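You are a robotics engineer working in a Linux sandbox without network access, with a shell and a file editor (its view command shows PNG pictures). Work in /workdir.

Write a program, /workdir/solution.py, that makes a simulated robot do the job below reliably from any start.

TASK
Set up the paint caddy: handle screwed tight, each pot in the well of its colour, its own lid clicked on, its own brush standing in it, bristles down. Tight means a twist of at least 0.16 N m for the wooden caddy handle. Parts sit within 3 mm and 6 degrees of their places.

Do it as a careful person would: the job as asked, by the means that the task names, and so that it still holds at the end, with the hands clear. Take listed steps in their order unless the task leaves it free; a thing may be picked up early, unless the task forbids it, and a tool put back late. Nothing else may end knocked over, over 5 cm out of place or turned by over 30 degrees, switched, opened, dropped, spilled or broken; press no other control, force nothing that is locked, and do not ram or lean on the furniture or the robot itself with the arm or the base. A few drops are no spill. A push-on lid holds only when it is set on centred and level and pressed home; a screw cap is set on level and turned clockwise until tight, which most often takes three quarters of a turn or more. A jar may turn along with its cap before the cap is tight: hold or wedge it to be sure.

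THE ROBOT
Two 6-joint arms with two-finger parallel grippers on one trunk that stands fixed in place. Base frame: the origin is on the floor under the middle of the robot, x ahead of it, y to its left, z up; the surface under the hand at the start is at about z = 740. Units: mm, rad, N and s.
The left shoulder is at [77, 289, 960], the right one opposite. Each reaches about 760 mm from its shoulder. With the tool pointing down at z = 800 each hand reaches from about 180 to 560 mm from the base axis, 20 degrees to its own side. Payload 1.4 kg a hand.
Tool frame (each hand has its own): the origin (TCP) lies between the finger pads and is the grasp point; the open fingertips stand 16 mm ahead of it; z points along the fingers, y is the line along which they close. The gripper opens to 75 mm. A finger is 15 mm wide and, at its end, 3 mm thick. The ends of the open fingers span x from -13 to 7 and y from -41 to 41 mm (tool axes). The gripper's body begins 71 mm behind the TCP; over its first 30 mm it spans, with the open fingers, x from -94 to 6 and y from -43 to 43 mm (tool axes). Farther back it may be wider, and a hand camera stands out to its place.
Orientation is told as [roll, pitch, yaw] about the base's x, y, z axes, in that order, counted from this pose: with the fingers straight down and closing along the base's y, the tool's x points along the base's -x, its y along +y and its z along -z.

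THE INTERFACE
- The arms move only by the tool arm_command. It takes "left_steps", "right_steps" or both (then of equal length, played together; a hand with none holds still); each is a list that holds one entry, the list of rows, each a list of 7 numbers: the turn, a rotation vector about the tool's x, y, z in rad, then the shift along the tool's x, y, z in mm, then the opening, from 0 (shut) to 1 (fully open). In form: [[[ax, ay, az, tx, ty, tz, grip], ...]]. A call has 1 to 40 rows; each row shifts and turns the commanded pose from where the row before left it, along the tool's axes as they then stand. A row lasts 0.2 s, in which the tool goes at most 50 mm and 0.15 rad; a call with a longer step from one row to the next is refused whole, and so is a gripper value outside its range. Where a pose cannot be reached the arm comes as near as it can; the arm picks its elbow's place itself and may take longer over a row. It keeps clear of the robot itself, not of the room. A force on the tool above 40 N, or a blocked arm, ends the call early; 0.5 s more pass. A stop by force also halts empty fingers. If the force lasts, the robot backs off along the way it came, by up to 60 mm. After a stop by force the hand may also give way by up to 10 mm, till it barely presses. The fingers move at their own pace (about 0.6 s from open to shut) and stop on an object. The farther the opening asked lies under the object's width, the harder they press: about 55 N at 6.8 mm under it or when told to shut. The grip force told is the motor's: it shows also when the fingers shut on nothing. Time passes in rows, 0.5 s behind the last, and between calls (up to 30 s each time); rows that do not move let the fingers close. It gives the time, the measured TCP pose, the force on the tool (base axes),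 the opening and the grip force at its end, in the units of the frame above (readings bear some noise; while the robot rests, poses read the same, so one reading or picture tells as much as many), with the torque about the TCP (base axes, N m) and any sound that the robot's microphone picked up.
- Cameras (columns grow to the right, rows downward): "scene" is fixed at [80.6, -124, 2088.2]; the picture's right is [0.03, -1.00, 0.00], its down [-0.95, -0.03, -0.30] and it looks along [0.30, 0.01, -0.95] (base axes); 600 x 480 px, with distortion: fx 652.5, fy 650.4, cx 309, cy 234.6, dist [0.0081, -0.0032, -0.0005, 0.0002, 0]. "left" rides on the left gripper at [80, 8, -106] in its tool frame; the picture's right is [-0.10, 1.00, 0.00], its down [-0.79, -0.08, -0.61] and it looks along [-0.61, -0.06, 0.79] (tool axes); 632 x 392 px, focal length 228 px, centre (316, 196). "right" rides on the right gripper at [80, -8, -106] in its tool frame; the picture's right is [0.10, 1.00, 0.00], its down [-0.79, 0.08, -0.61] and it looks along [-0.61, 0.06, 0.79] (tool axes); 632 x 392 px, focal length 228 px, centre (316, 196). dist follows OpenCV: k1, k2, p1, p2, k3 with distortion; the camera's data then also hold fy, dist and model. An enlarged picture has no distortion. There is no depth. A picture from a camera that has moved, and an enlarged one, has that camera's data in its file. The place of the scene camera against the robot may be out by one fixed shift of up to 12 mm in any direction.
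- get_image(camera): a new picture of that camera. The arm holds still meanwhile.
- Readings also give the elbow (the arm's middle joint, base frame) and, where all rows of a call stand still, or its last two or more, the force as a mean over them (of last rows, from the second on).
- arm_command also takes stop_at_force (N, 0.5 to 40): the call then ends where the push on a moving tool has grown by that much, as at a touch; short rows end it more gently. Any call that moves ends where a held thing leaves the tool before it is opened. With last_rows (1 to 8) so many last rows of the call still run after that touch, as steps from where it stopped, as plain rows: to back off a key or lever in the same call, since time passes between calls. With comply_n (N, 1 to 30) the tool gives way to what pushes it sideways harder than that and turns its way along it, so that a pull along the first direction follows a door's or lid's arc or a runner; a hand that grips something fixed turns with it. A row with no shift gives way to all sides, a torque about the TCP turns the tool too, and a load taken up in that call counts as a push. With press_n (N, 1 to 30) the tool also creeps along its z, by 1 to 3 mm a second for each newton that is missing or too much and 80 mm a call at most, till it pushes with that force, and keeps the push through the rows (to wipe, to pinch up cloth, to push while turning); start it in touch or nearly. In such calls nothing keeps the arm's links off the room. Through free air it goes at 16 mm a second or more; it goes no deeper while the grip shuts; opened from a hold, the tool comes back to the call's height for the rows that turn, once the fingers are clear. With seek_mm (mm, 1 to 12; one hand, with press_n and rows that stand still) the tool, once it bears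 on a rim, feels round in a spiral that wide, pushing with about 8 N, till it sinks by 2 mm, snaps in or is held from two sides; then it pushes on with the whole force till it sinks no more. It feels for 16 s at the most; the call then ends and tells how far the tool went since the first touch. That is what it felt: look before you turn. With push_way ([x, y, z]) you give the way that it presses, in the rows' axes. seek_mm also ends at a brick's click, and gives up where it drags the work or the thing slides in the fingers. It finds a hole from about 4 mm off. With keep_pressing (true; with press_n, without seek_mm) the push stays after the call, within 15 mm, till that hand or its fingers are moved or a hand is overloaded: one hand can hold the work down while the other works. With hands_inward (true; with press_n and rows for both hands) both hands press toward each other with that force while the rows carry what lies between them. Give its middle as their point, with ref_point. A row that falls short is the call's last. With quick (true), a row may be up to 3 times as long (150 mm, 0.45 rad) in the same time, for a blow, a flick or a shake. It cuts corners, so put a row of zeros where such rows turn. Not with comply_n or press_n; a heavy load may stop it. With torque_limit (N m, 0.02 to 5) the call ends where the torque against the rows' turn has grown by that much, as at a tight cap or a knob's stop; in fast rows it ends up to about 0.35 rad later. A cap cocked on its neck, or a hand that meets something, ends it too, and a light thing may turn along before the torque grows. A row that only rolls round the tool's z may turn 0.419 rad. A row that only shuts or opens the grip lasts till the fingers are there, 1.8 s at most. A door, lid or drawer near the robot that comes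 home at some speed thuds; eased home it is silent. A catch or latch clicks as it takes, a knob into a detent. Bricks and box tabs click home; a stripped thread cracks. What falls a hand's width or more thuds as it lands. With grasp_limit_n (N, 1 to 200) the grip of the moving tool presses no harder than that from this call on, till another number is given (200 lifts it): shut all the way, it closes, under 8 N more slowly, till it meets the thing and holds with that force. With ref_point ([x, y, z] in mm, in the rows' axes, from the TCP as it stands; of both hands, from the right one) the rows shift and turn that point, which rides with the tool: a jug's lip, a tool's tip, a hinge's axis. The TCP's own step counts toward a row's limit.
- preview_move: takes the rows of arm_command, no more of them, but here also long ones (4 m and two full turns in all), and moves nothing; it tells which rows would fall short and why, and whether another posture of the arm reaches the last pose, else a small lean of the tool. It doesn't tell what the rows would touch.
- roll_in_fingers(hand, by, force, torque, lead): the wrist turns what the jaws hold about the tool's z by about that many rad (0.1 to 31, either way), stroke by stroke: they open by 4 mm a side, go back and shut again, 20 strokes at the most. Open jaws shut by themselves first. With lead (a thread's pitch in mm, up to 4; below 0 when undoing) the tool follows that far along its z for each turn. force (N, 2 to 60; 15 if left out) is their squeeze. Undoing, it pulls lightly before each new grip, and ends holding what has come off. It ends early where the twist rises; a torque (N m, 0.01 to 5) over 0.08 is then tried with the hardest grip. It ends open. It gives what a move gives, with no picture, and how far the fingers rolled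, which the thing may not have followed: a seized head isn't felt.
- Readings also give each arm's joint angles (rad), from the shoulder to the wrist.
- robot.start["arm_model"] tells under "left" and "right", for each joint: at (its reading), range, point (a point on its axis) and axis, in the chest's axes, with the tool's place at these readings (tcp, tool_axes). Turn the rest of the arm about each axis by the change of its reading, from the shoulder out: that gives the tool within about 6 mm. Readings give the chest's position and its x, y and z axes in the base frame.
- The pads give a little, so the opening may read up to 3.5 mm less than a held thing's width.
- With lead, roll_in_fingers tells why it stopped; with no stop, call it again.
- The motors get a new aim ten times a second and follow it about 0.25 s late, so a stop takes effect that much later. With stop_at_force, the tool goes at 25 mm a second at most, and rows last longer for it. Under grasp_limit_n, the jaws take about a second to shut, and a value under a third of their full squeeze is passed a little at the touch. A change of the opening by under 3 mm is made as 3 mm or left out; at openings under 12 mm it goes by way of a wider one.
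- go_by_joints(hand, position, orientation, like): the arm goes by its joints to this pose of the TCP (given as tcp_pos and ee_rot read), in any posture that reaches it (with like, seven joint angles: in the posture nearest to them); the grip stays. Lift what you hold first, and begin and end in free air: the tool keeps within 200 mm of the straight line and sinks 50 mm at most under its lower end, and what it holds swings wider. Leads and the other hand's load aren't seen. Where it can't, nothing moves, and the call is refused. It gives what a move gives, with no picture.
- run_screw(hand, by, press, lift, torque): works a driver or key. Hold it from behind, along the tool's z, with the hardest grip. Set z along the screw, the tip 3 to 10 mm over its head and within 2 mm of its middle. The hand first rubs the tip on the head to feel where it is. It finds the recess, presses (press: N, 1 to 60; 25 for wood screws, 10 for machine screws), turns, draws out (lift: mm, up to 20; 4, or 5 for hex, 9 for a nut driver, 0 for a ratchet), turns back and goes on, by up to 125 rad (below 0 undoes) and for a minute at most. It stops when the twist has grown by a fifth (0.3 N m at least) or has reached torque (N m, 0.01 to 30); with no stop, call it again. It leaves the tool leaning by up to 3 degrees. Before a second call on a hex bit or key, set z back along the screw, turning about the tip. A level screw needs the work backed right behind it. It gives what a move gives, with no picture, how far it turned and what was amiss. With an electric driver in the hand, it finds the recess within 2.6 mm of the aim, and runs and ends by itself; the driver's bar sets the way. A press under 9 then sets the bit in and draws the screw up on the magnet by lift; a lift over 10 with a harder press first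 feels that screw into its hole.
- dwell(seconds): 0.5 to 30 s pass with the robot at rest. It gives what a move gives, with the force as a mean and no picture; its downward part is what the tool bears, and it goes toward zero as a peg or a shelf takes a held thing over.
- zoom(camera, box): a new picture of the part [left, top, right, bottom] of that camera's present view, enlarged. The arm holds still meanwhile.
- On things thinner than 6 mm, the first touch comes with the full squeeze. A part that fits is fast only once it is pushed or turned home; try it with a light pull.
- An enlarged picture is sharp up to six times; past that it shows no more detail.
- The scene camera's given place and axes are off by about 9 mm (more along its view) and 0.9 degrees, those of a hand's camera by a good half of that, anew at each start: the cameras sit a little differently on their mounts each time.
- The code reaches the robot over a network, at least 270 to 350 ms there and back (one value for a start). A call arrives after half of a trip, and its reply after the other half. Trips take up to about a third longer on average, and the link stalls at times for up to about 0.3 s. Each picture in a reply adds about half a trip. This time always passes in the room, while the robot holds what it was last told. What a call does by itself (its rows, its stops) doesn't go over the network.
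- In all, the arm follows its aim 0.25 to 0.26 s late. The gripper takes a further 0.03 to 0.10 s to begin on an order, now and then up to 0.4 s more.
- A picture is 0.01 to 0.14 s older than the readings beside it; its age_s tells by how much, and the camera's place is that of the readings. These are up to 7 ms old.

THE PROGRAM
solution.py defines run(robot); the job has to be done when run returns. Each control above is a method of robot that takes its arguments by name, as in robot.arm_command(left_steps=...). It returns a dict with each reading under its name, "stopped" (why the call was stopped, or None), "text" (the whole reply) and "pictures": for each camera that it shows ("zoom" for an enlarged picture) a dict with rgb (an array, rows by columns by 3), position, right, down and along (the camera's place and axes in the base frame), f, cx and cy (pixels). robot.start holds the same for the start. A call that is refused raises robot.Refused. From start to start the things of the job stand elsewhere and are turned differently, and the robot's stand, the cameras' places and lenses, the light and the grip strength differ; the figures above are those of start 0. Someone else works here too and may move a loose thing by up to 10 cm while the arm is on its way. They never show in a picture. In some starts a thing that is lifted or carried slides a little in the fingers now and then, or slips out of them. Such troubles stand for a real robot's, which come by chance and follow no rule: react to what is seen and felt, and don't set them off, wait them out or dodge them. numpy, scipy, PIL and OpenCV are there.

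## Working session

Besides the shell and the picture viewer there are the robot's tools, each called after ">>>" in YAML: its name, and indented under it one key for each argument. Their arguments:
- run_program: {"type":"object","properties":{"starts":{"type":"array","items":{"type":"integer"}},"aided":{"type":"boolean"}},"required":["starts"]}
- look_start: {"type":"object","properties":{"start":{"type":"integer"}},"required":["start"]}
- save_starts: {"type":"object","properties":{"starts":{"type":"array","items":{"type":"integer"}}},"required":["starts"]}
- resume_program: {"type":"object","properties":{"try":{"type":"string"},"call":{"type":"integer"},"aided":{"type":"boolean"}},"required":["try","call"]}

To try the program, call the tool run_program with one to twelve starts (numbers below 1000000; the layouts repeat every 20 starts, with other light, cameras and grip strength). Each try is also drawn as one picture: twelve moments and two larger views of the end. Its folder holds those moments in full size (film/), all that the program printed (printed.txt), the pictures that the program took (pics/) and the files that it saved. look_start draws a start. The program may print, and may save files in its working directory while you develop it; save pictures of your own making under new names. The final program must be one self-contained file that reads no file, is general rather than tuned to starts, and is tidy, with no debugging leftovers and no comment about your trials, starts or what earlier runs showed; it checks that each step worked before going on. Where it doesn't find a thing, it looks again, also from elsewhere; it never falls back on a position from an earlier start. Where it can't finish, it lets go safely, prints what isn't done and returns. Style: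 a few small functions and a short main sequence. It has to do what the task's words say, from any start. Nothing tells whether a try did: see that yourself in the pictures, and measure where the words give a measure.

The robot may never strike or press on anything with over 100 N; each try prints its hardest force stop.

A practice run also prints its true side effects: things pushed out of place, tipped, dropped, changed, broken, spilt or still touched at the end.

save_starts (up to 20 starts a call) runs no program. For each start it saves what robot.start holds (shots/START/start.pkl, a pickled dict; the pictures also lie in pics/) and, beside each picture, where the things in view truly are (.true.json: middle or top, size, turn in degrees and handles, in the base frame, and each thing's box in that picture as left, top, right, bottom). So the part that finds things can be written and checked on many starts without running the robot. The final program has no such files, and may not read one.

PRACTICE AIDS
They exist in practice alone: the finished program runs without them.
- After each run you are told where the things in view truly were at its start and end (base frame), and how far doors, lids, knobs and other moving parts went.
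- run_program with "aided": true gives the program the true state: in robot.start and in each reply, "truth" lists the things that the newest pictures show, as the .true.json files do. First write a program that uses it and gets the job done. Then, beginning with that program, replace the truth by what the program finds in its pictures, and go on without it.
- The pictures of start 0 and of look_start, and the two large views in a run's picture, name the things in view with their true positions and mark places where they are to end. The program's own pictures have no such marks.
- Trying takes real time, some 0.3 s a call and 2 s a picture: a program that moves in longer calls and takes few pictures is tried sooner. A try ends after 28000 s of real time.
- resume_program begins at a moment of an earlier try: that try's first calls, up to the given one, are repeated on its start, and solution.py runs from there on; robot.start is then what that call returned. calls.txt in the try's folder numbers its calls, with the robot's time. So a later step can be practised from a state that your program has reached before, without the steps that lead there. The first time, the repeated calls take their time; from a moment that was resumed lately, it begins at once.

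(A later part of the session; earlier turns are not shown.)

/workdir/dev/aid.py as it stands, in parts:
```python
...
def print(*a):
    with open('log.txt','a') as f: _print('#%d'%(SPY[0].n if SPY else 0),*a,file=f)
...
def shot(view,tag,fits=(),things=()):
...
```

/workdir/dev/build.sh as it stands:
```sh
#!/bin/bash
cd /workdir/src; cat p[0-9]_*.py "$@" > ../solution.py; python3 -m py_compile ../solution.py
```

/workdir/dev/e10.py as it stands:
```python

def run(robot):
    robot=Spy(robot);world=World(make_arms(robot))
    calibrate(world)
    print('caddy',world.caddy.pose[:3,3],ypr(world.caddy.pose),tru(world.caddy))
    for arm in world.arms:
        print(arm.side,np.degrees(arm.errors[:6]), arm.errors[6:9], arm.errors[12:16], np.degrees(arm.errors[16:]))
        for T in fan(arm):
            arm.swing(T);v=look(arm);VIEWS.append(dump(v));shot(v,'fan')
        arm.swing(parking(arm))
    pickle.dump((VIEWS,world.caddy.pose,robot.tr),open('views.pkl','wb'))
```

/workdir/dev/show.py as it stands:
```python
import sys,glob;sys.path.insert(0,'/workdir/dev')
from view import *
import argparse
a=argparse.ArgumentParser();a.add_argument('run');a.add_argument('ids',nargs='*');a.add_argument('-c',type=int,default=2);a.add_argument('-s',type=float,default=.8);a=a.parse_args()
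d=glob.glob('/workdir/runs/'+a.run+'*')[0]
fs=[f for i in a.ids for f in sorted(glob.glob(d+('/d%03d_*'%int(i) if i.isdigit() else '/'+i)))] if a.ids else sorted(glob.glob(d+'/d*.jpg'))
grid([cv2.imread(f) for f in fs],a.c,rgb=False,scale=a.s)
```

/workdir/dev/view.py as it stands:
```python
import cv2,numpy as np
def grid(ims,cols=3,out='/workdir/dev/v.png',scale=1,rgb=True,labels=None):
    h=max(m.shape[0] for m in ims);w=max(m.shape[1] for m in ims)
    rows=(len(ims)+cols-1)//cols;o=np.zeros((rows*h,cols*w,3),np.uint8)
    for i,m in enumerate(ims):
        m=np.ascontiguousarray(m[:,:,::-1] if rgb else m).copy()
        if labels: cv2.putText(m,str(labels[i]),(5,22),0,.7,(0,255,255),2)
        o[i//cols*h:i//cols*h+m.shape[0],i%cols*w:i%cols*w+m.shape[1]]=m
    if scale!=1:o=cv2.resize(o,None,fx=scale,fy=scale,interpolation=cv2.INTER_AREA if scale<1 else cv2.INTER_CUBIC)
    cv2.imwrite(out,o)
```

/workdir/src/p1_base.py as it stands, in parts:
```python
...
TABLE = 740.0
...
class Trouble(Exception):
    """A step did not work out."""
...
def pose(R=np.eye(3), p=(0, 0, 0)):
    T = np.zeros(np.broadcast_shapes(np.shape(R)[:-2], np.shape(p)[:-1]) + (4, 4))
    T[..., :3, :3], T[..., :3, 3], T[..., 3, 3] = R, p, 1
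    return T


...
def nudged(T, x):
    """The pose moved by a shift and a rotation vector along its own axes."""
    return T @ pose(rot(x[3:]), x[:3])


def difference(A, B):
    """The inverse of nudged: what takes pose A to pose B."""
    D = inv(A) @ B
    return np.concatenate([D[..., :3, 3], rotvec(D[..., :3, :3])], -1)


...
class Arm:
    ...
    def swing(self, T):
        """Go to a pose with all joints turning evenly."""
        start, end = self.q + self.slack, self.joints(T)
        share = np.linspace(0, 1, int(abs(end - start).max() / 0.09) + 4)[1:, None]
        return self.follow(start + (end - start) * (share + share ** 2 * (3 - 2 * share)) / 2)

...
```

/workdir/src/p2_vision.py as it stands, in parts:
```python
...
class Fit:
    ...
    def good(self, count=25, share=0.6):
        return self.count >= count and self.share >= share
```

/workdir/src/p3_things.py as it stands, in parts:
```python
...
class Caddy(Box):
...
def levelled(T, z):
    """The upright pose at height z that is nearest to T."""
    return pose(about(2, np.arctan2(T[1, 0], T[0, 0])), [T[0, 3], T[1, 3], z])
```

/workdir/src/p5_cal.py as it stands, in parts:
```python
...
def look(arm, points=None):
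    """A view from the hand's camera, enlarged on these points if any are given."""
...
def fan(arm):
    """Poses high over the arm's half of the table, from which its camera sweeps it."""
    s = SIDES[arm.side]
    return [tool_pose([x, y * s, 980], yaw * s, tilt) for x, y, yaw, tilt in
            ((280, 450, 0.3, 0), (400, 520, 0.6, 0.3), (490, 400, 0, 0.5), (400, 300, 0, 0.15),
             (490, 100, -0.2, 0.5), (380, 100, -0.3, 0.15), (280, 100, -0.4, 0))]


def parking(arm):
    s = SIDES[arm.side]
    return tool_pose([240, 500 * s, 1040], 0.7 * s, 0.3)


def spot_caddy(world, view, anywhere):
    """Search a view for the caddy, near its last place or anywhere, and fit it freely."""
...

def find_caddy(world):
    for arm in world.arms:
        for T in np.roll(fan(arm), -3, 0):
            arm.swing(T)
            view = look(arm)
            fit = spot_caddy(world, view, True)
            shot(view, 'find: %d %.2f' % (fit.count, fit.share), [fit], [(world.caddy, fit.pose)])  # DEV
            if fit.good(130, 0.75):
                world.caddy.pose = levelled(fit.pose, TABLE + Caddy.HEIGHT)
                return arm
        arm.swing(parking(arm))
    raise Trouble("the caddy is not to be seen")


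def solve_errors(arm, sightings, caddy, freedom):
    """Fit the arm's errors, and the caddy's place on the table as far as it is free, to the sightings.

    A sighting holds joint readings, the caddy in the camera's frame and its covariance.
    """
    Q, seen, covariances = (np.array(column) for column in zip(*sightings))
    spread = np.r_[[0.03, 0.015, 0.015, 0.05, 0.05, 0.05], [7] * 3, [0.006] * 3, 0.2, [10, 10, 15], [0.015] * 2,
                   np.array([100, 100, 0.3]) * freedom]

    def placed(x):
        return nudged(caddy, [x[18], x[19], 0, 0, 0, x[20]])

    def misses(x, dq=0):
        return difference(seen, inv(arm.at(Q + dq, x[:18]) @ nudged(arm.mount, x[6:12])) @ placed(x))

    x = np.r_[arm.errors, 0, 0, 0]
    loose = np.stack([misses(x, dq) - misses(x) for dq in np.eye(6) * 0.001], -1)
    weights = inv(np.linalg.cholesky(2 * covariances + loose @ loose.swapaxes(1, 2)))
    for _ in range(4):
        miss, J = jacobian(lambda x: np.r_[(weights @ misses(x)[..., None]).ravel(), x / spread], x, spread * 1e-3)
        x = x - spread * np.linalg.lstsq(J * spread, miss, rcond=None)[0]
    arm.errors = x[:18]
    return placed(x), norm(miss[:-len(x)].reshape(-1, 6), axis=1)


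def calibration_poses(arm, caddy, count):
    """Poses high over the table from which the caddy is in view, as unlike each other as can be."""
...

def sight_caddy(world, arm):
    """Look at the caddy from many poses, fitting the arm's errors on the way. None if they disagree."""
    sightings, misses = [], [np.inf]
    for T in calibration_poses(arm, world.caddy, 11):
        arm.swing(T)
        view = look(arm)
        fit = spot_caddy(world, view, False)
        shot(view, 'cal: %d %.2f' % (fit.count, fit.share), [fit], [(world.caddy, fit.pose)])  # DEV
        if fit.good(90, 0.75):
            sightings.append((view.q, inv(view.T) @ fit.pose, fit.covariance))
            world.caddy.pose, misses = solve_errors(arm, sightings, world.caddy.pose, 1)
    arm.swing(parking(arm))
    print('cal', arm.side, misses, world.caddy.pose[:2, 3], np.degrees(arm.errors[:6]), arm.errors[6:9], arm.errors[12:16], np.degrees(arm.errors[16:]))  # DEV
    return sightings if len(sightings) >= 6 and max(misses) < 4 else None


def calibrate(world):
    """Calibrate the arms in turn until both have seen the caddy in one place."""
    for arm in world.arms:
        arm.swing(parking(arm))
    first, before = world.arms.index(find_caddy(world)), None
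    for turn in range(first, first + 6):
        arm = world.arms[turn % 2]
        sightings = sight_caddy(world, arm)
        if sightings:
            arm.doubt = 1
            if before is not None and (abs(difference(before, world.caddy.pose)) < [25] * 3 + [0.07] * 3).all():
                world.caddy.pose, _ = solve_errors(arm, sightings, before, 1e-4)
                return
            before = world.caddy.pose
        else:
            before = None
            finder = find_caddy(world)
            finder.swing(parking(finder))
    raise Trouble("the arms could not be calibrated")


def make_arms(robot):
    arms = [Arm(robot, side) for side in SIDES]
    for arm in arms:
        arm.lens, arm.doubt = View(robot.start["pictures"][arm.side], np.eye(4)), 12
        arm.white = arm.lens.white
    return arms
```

```bash
cd /workdir; for s in 6 8 13 14; do echo == $s; cat runs/015_start$s/log.txt; ls runs/015_start$s | head -3; done; python3 dev/show.py 015_start14 'd0[0-5]*' -c 5 -s .4
```

```text
== 6
#29 cal left [1.5 1.4 1.7 2.2 1.1 0.8 3.5 2.6 0.9 1.2 1.5] [ 681.  -194.4] [ 0.   1.1  0.2 -2.9  2.4  0. ] [ 0.5 -1.3 -5.1] [-0.2 -0.   0.   8.7] [-0.1 -1.1]
#52 cal right [0.8 1.3 1.  1.4 0.5 1.2 1.  1.1 2.6 1.4] [ 660.3 -190.3] [ 0.   0.5 -0.4  1.5 -1.5  4.5] [-2.4 -8.3 -0.4] [-0.  -0.  -0.  -2.3] [ 0.1 -1.1]
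#52 caddy [ 681.  -194.4  772. ] 93.3 ([667.0, -200.0, 764.0], 93.0, 0)
#52 left [ 0.   1.1  0.2 -2.9  2.4  0. ] [ 0.5 -1.3 -5.1] [-0.2 -0.   0.   8.7] [-0.1 -1.1]
#67 right [-0.   0.5 -0.4  1.5 -1.5  4.5] [-2.4 -8.3 -0.3] [-0.  20.5 -3.7 -2.2] [ 0.1 -1.1]
calls.txt
d004_find.jpg
d006_find.jpg
== 8
#29 cal left [0.7 0.5 0.7 1.1 1.2 0.9 0.5] [ 580.2 -295.6] [ 0.   0.2 -1.5 -3.  -0.5  4.6] [-0.6 -4.1  6. ] [-0.1 -0.   0.  -1.6] [ 0.1 -0.4]
#52 cal right [1.  0.9 1.1 1.2 0.7 1.  1.4 0.7] [ 568.8 -290.4] [-0.   0.2 -0.6 -1.7  0.4  1.7] [-2.1 -1.3 -7.3] [-0.1  0.   0.  -2. ] [ 0.1 -0.9]
#52 caddy [ 580.2 -295.6  772. ] -90.8 ([560.0, -290.0, 764.0], -91.0, 0)
#52 left [ 0.   0.2 -1.5 -3.  -0.5  4.6] [-0.6 -4.1  6. ] [-0.1 -0.   0.  -1.6] [ 0.1 -0.4]
#67 right [ 0.1  0.2 -0.6 -1.7  0.4  1.7] [-2.1 -1.3 -7.3] [-0.1 11.4 -6.5 -1.9] [ 0.1 -0.9]
calls.txt
d004_find.jpg
d006_find.jpg
== 13
#27 cal left [1.1 1.2 0.7 1.4 1.6 1.5 1.3 2.6 0.7 0.7 0.3] [521.5  71.1] [-0.   0.4  0.4  0.1 -2.2  0.7] [ 0.4 -1.1  3.1] [-0.  -0.   0.   1.5] [ 0.  -1.1]
#50 cal right [2.6 2.4 1.7 1.4 1.9 0.5 1.6 0.5 1.4 0.9 0.6] [512.7  88.8] [-0.   0.4 -0.5  2.9 -2.1  2.8] [-0.4 -1.6 -6.3] [-0.1 -0.  -0.   1.1] [-0.3 -0.3]
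#50 caddy [521.5  71.1 772. ] 121.2 ([527.0, 79.0, 764.0], 122.0, 0)
#50 left [-0.   0.4  0.4  0.1 -2.2  0.7] [ 0.4 -1.1  3.1] [-0.  -0.   0.   1.5] [ 0.  -1.1]
#65 right [-1.2  0.4 -0.5  2.9 -2.1  2.8] [-0.5 -1.6 -6.4] [-0.1  0.5 -7.8  1.1] [-0.3 -0.3]
calls.txt
d004_find.jpg
d006_cal.jpg
== 14
#27 cal left [0.6 1.2 1.  2.5 1.2 1.1 1.8 0.7 2.5 2.3 2.5] [423.8 251.6] [ 0.  -0.2 -0.2  1.7 -0.3 -4.5] [-6.6 -2.8 -7.2] [-0.1 -0.  -0.  -2.2] [-0.2 -0.6]
#50 cal right [1.4 1.  1.  1.6 0.5 1.2 0.9 1.3 1.  0.7 0.6] [450.7 244. ] [ 0.   0.3 -0.  -3.6  2.5  1.5] [-3.1 -2.1 -1.9] [-0.1 -0.   0.   3.1] [ 0.1 -0.8]
#73 cal left [0.9 0.4 0.8 0.8 0.5 0.4 0.4 0.7 1.3 0.9 1.3] [424.2 251.4] [ 0.  -0.2 -0.1  1.7 -0.3 -4.5] [-6.5 -2.7 -6.8] [-0.1  0.  -0.  -2.1] [-0.2 -0.6]
#96 cal right [1.3 0.8 1.6 1.1 1.1 1.4 0.9 0.9 1.3 1.4 0.8] [450.9 244.3] [ 0.   0.3 -0.1 -3.5  2.5  1.6] [-3.  -2.6 -1.8] [-0.1 -0.   0.   3.2] [-0.  -0.7]
#119 cal left [0.9 0.6 0.9 0.7 0.7 0.4 0.8 1.  2.9 1.3 0.6] [423.7 251.6] [ 0.  -0.2 -0.1  1.7 -0.4 -4.5] [-6.5 -2.1 -7.3] [-0.1 -0.  -0.  -3.1] [-0.2 -0.6]
#142 cal right [0.7 1.1 2.3 1.  1.6 1.2 1.2 1.1 1.4 1.2 0.8] [450.9 244.1] [ 0.   0.2 -0.3 -3.3  2.5  1.6] [-2.9 -2.1 -1.9] [-0.1  0.   0.   1.3] [ 0.  -0.8]
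calls.txt
d004_find.jpg
d006_cal.jpg
```

View /workdir/dev/v.png

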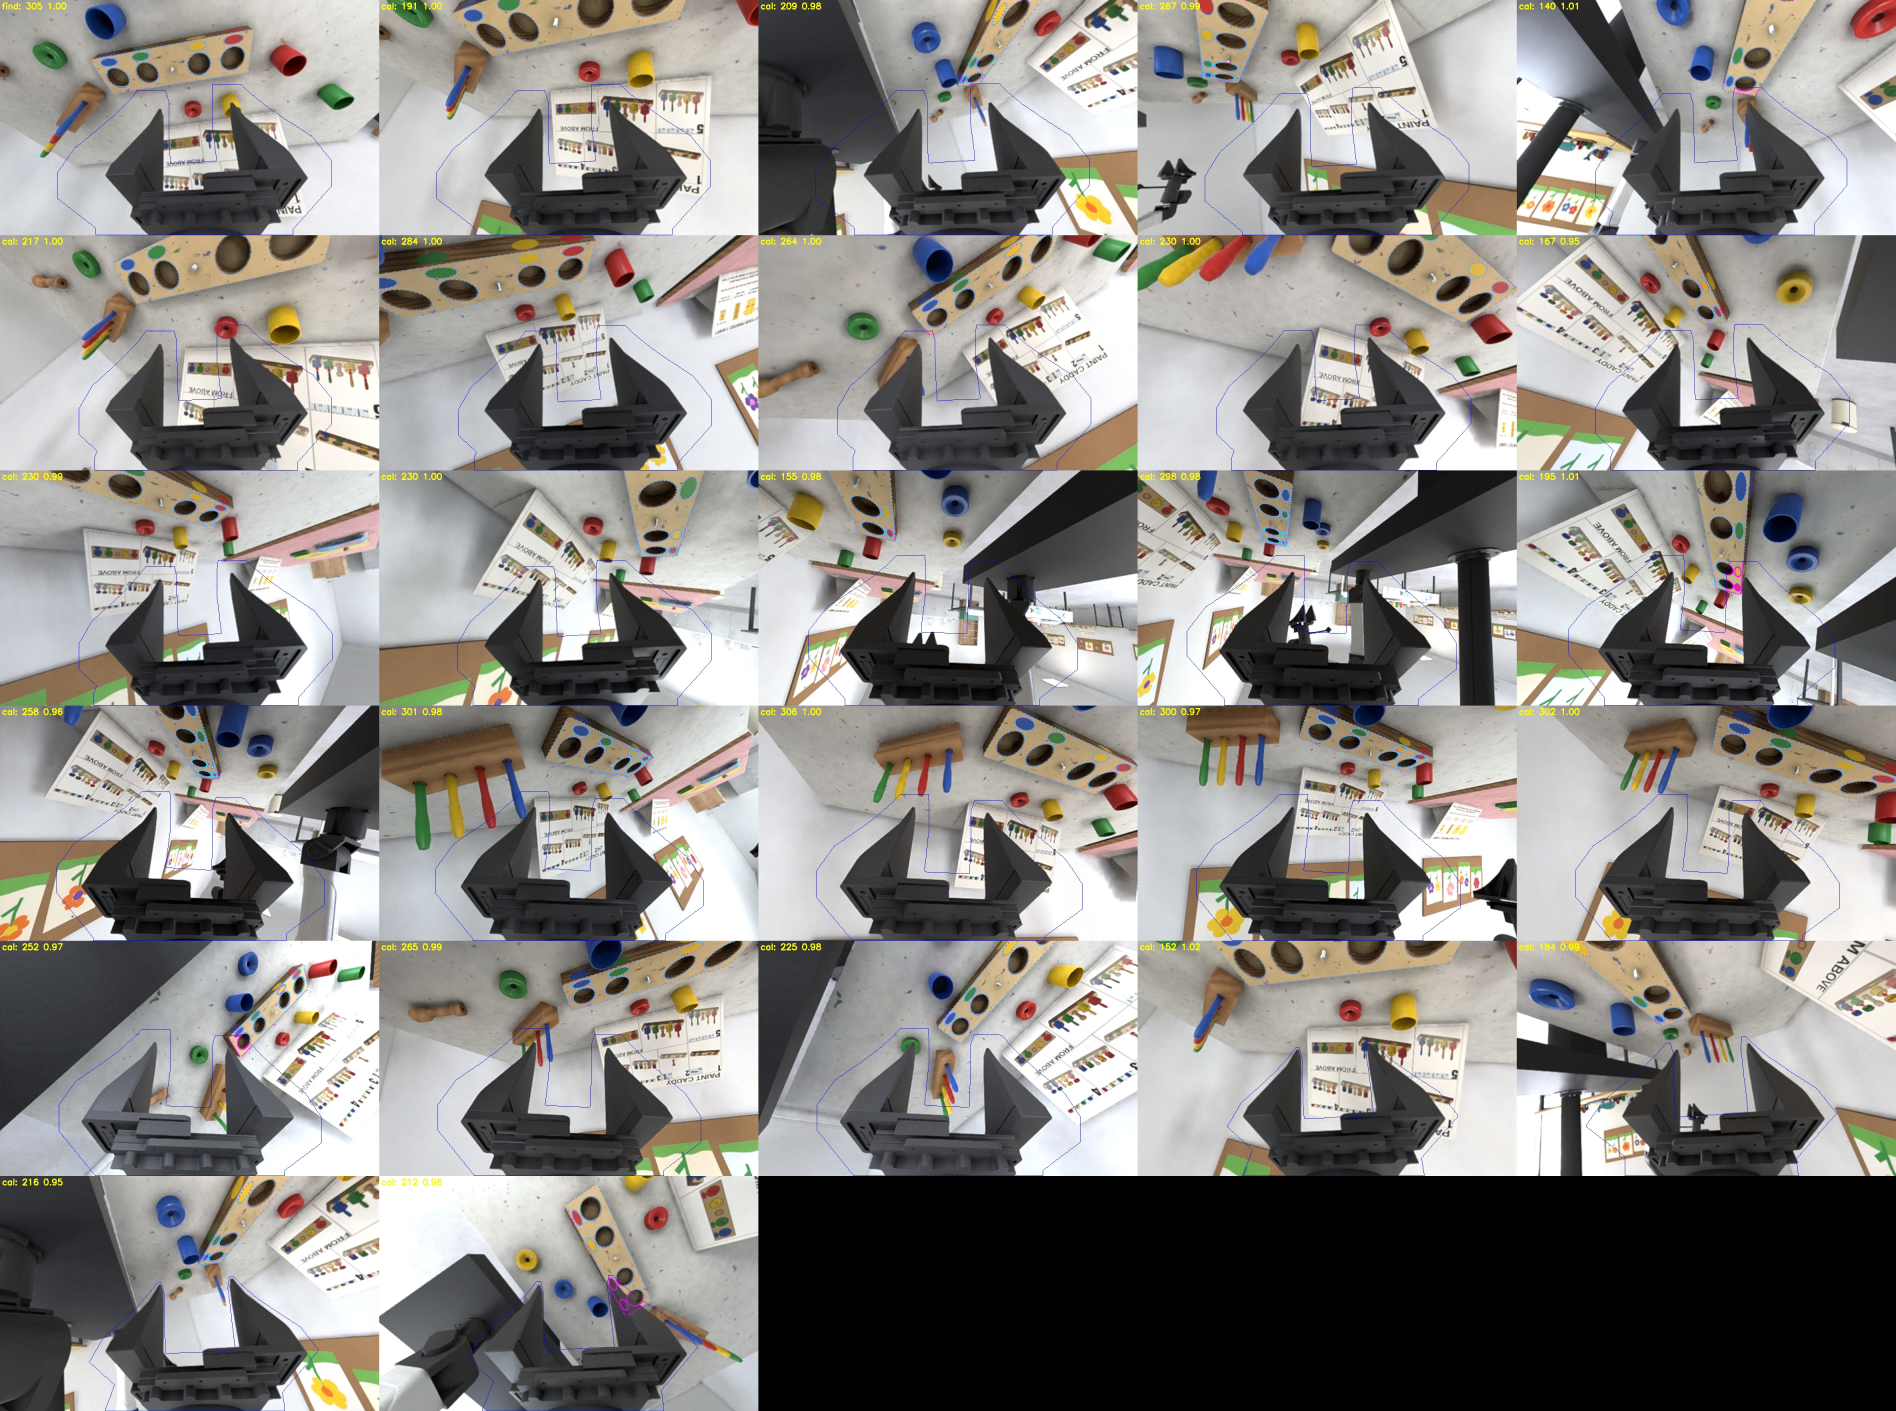

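```bash
cd /workdir; python3 - <<'E'
p='src/p5_cal.py';s=open(p).read()
old=s[s.index("def find_caddy(world):"):s.index("def solve_errors(")]
new='''def find_caddy(world, arm):
    for T in np.roll(fan(arm), -3, 0):
        arm.swing(T)
        view = look(arm)
        fit = spot_caddy(world, view, True)
        shot(view, 'find: %d %.2f' % (fit.count, fit.share), [fit], [(world.caddy, fit.pose)])  # DEV
        if fit.good(130, 0.75):
            world.caddy.pose = levelled(fit.pose, TABLE + Caddy.HEIGHT)
            return
    if world.caddy.pose is None:
        raise Trouble("the caddy is not to be seen")


'''
s=s.replace(old,new)
old=s[s.index("def sight_caddy(world, arm):"):s.index("def make_arms(")]
new='''def sight_caddy(world, arm):
    """Look at the caddy from many poses, fitting the arm's errors on the way."""
    for attempt in range(3):
        if attempt or world.caddy.pose is None:
            find_caddy(world, arm)
        sightings = []
        for T in calibration_poses(arm, world.caddy, 11):
            arm.swing(T)
            view = look(arm)
            fit = spot_caddy(world, view, False)
            shot(view, 'cal: %d %.2f' % (fit.count, fit.share), [fit], [(world.caddy, fit.pose)])  # DEV
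            if fit.good(90, 0.75):
                sightings.append((view.q, inv(view.T) @ fit.pose, fit.covariance))
                world.caddy.pose, misses = solve_errors(arm, sightings, world.caddy.pose, 1)
        print('cal', arm.side, misses, world.caddy.pose[:2, 3], np.degrees(arm.errors[:6]), arm.errors[6:9], arm.errors[12:16], np.degrees(arm.errors[16:]))  # DEV
        if len(sightings) >= 6 and max(misses) < 5:
            arm.swing(parking(arm))
            return sightings, world.caddy.pose
    raise Trouble(f"the {arm.side} arm could not be calibrated")


def calibrate(world):
    """Calibrate both arms in one frame. The first makes sure that the caddy stayed where it was."""
    left, right = world.arms
    for arm in world.arms:
        arm.swing(parking(arm))
    for _ in range(3):
        (first, A), (second, B) = sight_caddy(world, left), sight_caddy(world, right)
        for arm, sightings in ((left, first), (right, second)):
            world.caddy.pose, _ = solve_errors(arm, sightings, nudged(A, difference(A, B) / 2), 1e-4)
            arm.doubt = 1
        left.swing(calibration_poses(left, world.caddy, 1)[0])
        fit = spot_caddy(world, look(left), False)
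        left.swing(parking(left))
        print('check', fit.count, fit.share, difference(world.caddy.pose, fit.pose))  # DEV
        if fit.good(90, 0.75) and norm(fit.pose[:2, 3] - world.caddy.pose[:2, 3]) < 6:
            return
    raise Trouble("the caddy does not keep still")


'''
s=s.replace(old,new)
open(p,'w').write(s)
E
dev/build.sh ../dev/aid.py ../dev/e10.py
```

```text
(no output)
```

>>> run_program:
  starts: [14,0,9,10,24,37]
  aided: true

```text
start 14: the program ran to its end; ended at 197 s after 83 calls; force stops 0; side effects: none; picture: runs/016_start14/film.png
truly, at the start (base frame, mm): paint caddy middle [430.0, 250.0, 764.0], turned -90.0 degrees; red paint pot middle [460.0, 508.0, 771.0], turned 3.0 degrees; red chubby brush middle [505.0, -41.0, 822.0], turned -58.0 degrees; yellow paint pot middle [574.0, 389.0, 771.0], turned 138.0 degrees; yellow chubby brush middle [529.0, -80.0, 822.0], turned -58.0 degrees; green paint pot middle [590.0, 672.0, 771.0], turned 2.0 degrees; green chubby brush middle [554.0, -119.0, 822.0], turned -58.0 degrees; blue paint pot middle [326.0, 155.0, 771.0], turned -77.0 degrees; blue chubby brush middle [480.0, -2.0, 822.0], turned -58.0 degrees; wooden caddy handle middle [363.0, -219.0, 757.0], turned 74.0 degrees; red funnel lid middle [587.0, 276.0, 751.0], turned 102.0 degrees; yellow funnel lid middle [230.0, 372.0, 751.0], turned -78.0 degrees; green funnel lid middle [367.0, -24.0, 751.0], turned -164.0 degrees; blue funnel lid middle [269.0, 249.0, 751.0], turned 119.0 degrees; brush block middle [517.0, -61.0, 764.0], turned -58.0 degrees; leaflet middle [752.0, 341.0, 873.0], turned -88.0 degrees
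truly, at the end (base frame, mm): paint caddy middle [430.0, 250.0, 764.0], turned -90.0 degrees; red paint pot middle [460.0, 508.0, 771.0], turned 3.0 degrees; red chubby brush middle [505.0, -41.0, 822.0], turned -58.0 degrees; yellow paint pot middle [574.0, 389.0, 771.0], turned 138.0 degrees; yellow chubby brush middle [529.0, -80.0, 822.0], turned -58.0 degrees; green paint pot middle [590.0, 672.0, 771.0], turned 2.0 degrees; green chubby brush middle [554.0, -119.0, 822.0], turned -58.0 degrees; blue paint pot middle [326.0, 155.0, 771.0], turned -77.0 degrees; blue chubby brush middle [480.0, -2.0, 822.0], turned -58.0 degrees; wooden caddy handle middle [363.0, -219.0, 757.0], turned 74.0 degrees; red funnel lid middle [587.0, 276.0, 751.0], turned 102.0 degrees; yellow funnel lid middle [230.0, 372.0, 751.0], turned -78.0 degrees; green funnel lid middle [367.0, -24.0, 751.0], turned -164.0 degrees; blue funnel lid middle [269.0, 249.0, 751.0], turned 119.0 degrees

start 0: the program ran to its end; ended at 200 s after 83 calls; force stops 0; side effects: none; picture: runs/016_start0/film.png
truly, at the start (base frame, mm): paint caddy middle [535.0, -65.0, 764.0], turned -91.0 degrees; red paint pot middle [466.0, 194.0, 771.0], turned 69.0 degrees; red chubby brush middle [428.0, -357.0, 822.0], turned -58.0 degrees; yellow paint pot middle [611.0, 162.0, 771.0], turned 90.0 degrees; yellow chubby brush middle [453.0, -396.0, 822.0], turned -58.0 degrees; green paint pot middle [498.0, 281.0, 771.0], turned -71.0 degrees; green chubby brush middle [478.0, -434.0, 822.0], turned -58.0 degrees; blue paint pot middle [375.0, 276.0, 771.0], turned 108.0 degrees; blue chubby brush middle [404.0, -318.0, 822.0], turned -58.0 degrees; wooden caddy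 handle middle [394.0, 52.0, 757.0], turned -2.0 degrees; red funnel lid middle [668.0, -171.0, 751.0], turned 99.0 degrees; yellow funnel lid middle [348.0, 163.0, 751.0], turned 162.0 degrees; green funnel lid middle [327.0, -100.0, 751.0], turned -168.0 degrees; blue funnel lid middle [635.0, 14.0, 751.0], turned -88.0 degrees; brush block middle [441.0, -376.0, 764.0], turned -58.0 degrees
truly, at the end (base frame, mm): paint caddy middle [535.0, -65.0, 764.0], turned -91.0 degrees; red paint pot middle [466.0, 194.0, 771.0], turned 69.0 degrees; red chubby brush middle [428.0, -357.0, 822.0], turned -58.0 degrees; yellow paint pot middle [611.0, 162.0, 771.0], turned 90.0 degrees; yellow chubby brush middle [453.0, -396.0, 822.0], turned -58.0 degrees; green paint pot middle [498.0, 281.0, 771.0], turned -71.0 degrees; green chubby brush middle [478.0, -434.0, 822.0], turned -58.0 degrees; blue paint pot middle [375.0, 276.0, 771.0], turned 108.0 degrees; blue chubby brush middle [404.0, -318.0, 822.0], turned -58.0 degrees; wooden caddy handle middle [394.0, 52.0, 757.0], turned -2.0 degrees; red funnel lid middle [668.0, -171.0, 751.0], turned 99.0 degrees; yellow funnel lid middle [348.0, 163.0, 751.0], turned 162.0 degrees; green funnel lid middle [327.0, -100.0, 751.0], turned -168.0 degrees; blue funnel lid middle [635.0, 14.0, 751.0], turned -88.0 degrees; brush block middle [441.0, -376.0, 764.0], turned -58.0 degrees

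start 9: the program ran to its end; ended at 200 s after 83 calls; force stops 0; side effects: none; picture: runs/016_start9/film.png
truly, at the start (base frame, mm): paint caddy middle [485.0, 33.0, 764.0], turned -77.0 degrees; red paint pot middle [418.0, 415.0, 771.0], turned -170.0 degrees; red chubby brush middle [663.0, -209.0, 822.0], turned -83.0 degrees; yellow paint pot middle [420.0, 270.0, 771.0], turned -57.0 degrees; yellow chubby brush middle [669.0, -255.0, 822.0], turned -83.0 degrees; green paint pot middle [659.0, 25.0, 771.0], turned 113.0 degrees; green chubby brush middle [674.0, -301.0, 822.0], turned -83.0 degrees; blue paint pot middle [598.0, 411.0, 771.0], turned -49.0 degrees; blue chubby brush middle [658.0, -164.0, 822.0], turned -83.0 degrees; wooden caddy handle middle [488.0, -211.0, 757.0], turned -165.0 degrees; red funnel lid middle [328.0, -190.0, 751.0], turned 65.0 degrees; yellow funnel lid middle [572.0, 270.0, 751.0], turned -67.0 degrees; green funnel lid middle [378.0, -303.0, 751.0], turned -86.0 degrees; blue funnel lid middle [323.0, 288.0, 751.0], turned 41.0 degrees; brush block middle [666.0, -232.0, 764.0], turned -83.0 degrees
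truly, at the end (base frame, mm): paint caddy middle [485.0, 33.0, 764.0], turned -77.0 degrees; red paint pot middle [418.0, 415.0, 771.0], turned -170.0 degrees; red chubby brush middle [663.0, -209.0, 822.0], turned -83.0 degrees; yellow paint pot middle [420.0, 270.0, 771.0], turned -57.0 degrees; yellow chubby brush middle [669.0, -255.0, 822.0], turned -83.0 degrees; green paint pot middle [659.0, 25.0, 771.0], turned 113.0 degrees; green chubby brush middle [674.0, -301.0, 822.0], turned -83.0 degrees; blue paint pot middle [598.0, 411.0, 771.0], turned -49.0 degrees; blue chubby brush middle [658.0, -164.0, 822.0], turned -83.0 degrees; wooden caddy handle middle [488.0, -211.0, 757.0], turned -165.0 degrees; red funnel lid middle [328.0, -190.0, 751.0], turned 65.0 degrees; yellow funnel lid middle [572.0, 270.0, 751.0], turned -67.0 degrees; green funnel lid middle [378.0, -303.0, 751.0], turned -86.0 degrees; blue funnel lid middle [323.0, 288.0, 751.0], turned 41.0 degrees

start 10: the program ran to its end; ended at 192 s after 83 calls; force stops 0; side effects: none; picture: runs/016_start10/film.png
truly, at the start (base frame, mm): paint caddy middle [463.0, 111.0, 764.0], turned -85.0 degrees; red paint pot middle [494.0, 466.0, 771.0], turned -97.0 degrees; red chubby brush middle [498.0, -217.0, 822.0], turned -98.0 degrees; yellow paint pot middle [682.0, 419.0, 771.0], turned 130.0 degrees; yellow chubby brush middle [491.0, -263.0, 822.0], turned -98.0 degrees; green paint pot middle [349.0, 215.0, 771.0], turned -180.0 degrees; green chubby brush middle [485.0, -308.0, 822.0], turned -98.0 degrees; blue paint pot middle [587.0, 85.0, 771.0], turned -84.0 degrees; blue chubby brush middle [504.0, -172.0, 822.0], turned -98.0 degrees; wooden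 caddy handle middle [609.0, -238.0, 757.0], turned -35.0 degrees; red funnel lid middle [596.0, -32.0, 751.0], turned 135.0 degrees; yellow funnel lid middle [330.0, 328.0, 751.0], turned 63.0 degrees; green funnel lid middle [331.0, 107.0, 751.0], turned -112.0 degrees; blue funnel lid middle [597.0, 297.0, 751.0], turned -67.0 degrees; brush block middle [494.0, -240.0, 764.0], turned -98.0 degrees
truly, at the end (base frame, mm): paint caddy middle [463.0, 111.0, 764.0], turned -85.0 degrees; red paint pot middle [494.0, 466.0, 771.0], turned -97.0 degrees; red chubby brush middle [498.0, -217.0, 822.0], turned -98.0 degrees; yellow paint pot middle [682.0, 419.0, 771.0], turned 130.0 degrees; yellow chubby brush middle [491.0, -263.0, 822.0], turned -98.0 degrees; green paint pot middle [349.0, 215.0, 771.0], turned -180.0 degrees; green chubby brush middle [485.0, -308.0, 822.0], turned -98.0 degrees; blue paint pot middle [587.0, 85.0, 771.0], turned -84.0 degrees; blue chubby brush middle [504.0, -172.0, 822.0], turned -98.0 degrees; wooden caddy handle middle [609.0, -238.0, 757.0], turned -35.0 degrees; red funnel lid middle [596.0, -32.0, 751.0], turned 135.0 degrees; yellow funnel lid middle [330.0, 328.0, 751.0], turned 63.0 degrees; green funnel lid middle [331.0, 107.0, 751.0], turned -112.0 degrees; blue funnel lid middle [597.0, 297.0, 751.0], turned -67.0 degrees

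start 24: the program ran to its end; ended at 204 s after 83 calls; force stops 0; side effects: none; picture: runs/016_start24/film.png
truly, at the start (base frame, mm): paint caddy middle [480.0, 0.0, 764.0], turned -90.0 degrees; red paint pot middle [506.0, 296.0, 771.0], turned 59.0 degrees; red chubby brush middle [456.0, -319.0, 822.0], turned -88.0 degrees; yellow paint pot middle [269.0, 166.0, 771.0], turned -125.0 degrees; yellow chubby brush middle [458.0, -365.0, 822.0], turned -88.0 degrees; green paint pot middle [395.0, 453.0, 771.0], turned -49.0 degrees; green chubby brush middle [460.0, -411.0, 822.0], turned -88.0 degrees; blue paint pot middle [334.0, 256.0, 771.0], turned 93.0 degrees; blue chubby brush middle [455.0, -274.0, 822.0], turned -88.0 degrees; wooden caddy handle middle [592.0, 13.0, 757.0], turned -20.0 degrees; red funnel lid middle [409.0, 268.0, 751.0], turned 169.0 degrees; yellow funnel lid middle [612.0, 154.0, 751.0], turned 147.0 degrees; green funnel lid middle [354.0, -277.0, 751.0], turned -140.0 degrees; blue funnel lid middle [363.0, 126.0, 751.0], turned -127.0 degrees; brush block middle [457.0, -342.0, 764.0], turned -88.0 degrees
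truly, at the end (base frame, mm): paint caddy middle [480.0, 0.0, 764.0], turned -90.0 degrees; red paint pot middle [506.0, 296.0, 771.0], turned 59.0 degrees; red chubby brush middle [456.0, -319.0, 822.0], turned -88.0 degrees; yellow paint pot middle [269.0, 166.0, 771.0], turned -125.0 degrees; yellow chubby brush middle [458.0, -365.0, 822.0], turned -88.0 degrees; green paint pot middle [395.0, 453.0, 771.0], turned -49.0 degrees; green chubby brush middle [460.0, -411.0, 822.0], turned -88.0 degrees; blue paint pot middle [334.0, 256.0, 771.0], turned 93.0 degrees; blue chubby brush middle [455.0, -274.0, 822.0], turned -88.0 degrees; wooden caddy handle middle [592.0, 13.0, 757.0], turned -20.0 degrees; red funnel lid middle [409.0, 268.0, 751.0], turned 169.0 degrees; yellow funnel lid middle [612.0, 154.0, 751.0], turned 147.0 degrees; green funnel lid middle [354.0, -277.0, 751.0], turned -140.0 degrees; blue funnel lid middle [363.0, 126.0, 751.0], turned -127.0 degrees; brush block middle [457.0, -342.0, 764.0], turned -88.0 degrees

start 37: the program ran to its end; ended at 204 s after 83 calls; force stops 0; side effects: none; picture: runs/016_start37/film.png
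truly, at the start (base frame, mm): paint caddy middle [482.0, 53.0, 764.0], turned -97.0 degrees; red paint pot middle [314.0, 218.0, 771.0], turned -5.0 degrees; red chubby brush middle [532.0, -223.0, 822.0], turned -96.0 degrees; yellow paint pot middle [575.0, 305.0, 771.0], turned 96.0 degrees; yellow chubby brush middle [527.0, -268.0, 822.0], turned -96.0 degrees; green paint pot middle [631.0, 79.0, 771.0], turned 150.0 degrees; green chubby brush middle [523.0, -314.0, 822.0], turned -96.0 degrees; blue paint pot middle [471.0, 333.0, 771.0], turned -34.0 degrees; blue chubby brush middle [536.0, -177.0, 822.0], turned -96.0 degrees; wooden caddy handle middle [319.0, -280.0, 757.0], turned -83.0 degrees; red funnel lid middle [315.0, -3.0, 751.0], turned 123.0 degrees; yellow funnel lid middle [358.0, 329.0, 751.0], turned 32.0 degrees; green funnel lid middle [406.0, -229.0, 751.0], turned 162.0 degrees; blue funnel lid middle [350.0, -103.0, 751.0], turned -133.0 degrees; brush block middle [530.0, -245.0, 764.0], turned -96.0 degrees
truly, at the end (base frame, mm): paint caddy middle [482.0, 53.0, 764.0], turned -97.0 degrees; red paint pot middle [314.0, 218.0, 771.0], turned -5.0 degrees; red chubby brush middle [532.0, -223.0, 822.0], turned -96.0 degrees; yellow paint pot middle [575.0, 305.0, 771.0], turned 96.0 degrees; yellow chubby brush middle [527.0, -268.0, 822.0], turned -96.0 degrees; green paint pot middle [631.0, 79.0, 771.0], turned 150.0 degrees; green chubby brush middle [523.0, -314.0, 822.0], turned -96.0 degrees; blue paint pot middle [471.0, 333.0, 771.0], turned -34.0 degrees; blue chubby brush middle [536.0, -177.0, 822.0], turned -96.0 degrees; wooden caddy handle middle [319.0, -280.0, 757.0], turned -83.0 degrees; red funnel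 lid middle [315.0, -3.0, 751.0], turned 123.0 degrees; yellow funnel lid middle [358.0, 329.0, 751.0], turned 32.0 degrees; green funnel lid middle [406.0, -229.0, 751.0], turned 162.0 degrees; blue funnel lid middle [350.0, -103.0, 751.0], turned -133.0 degrees
```

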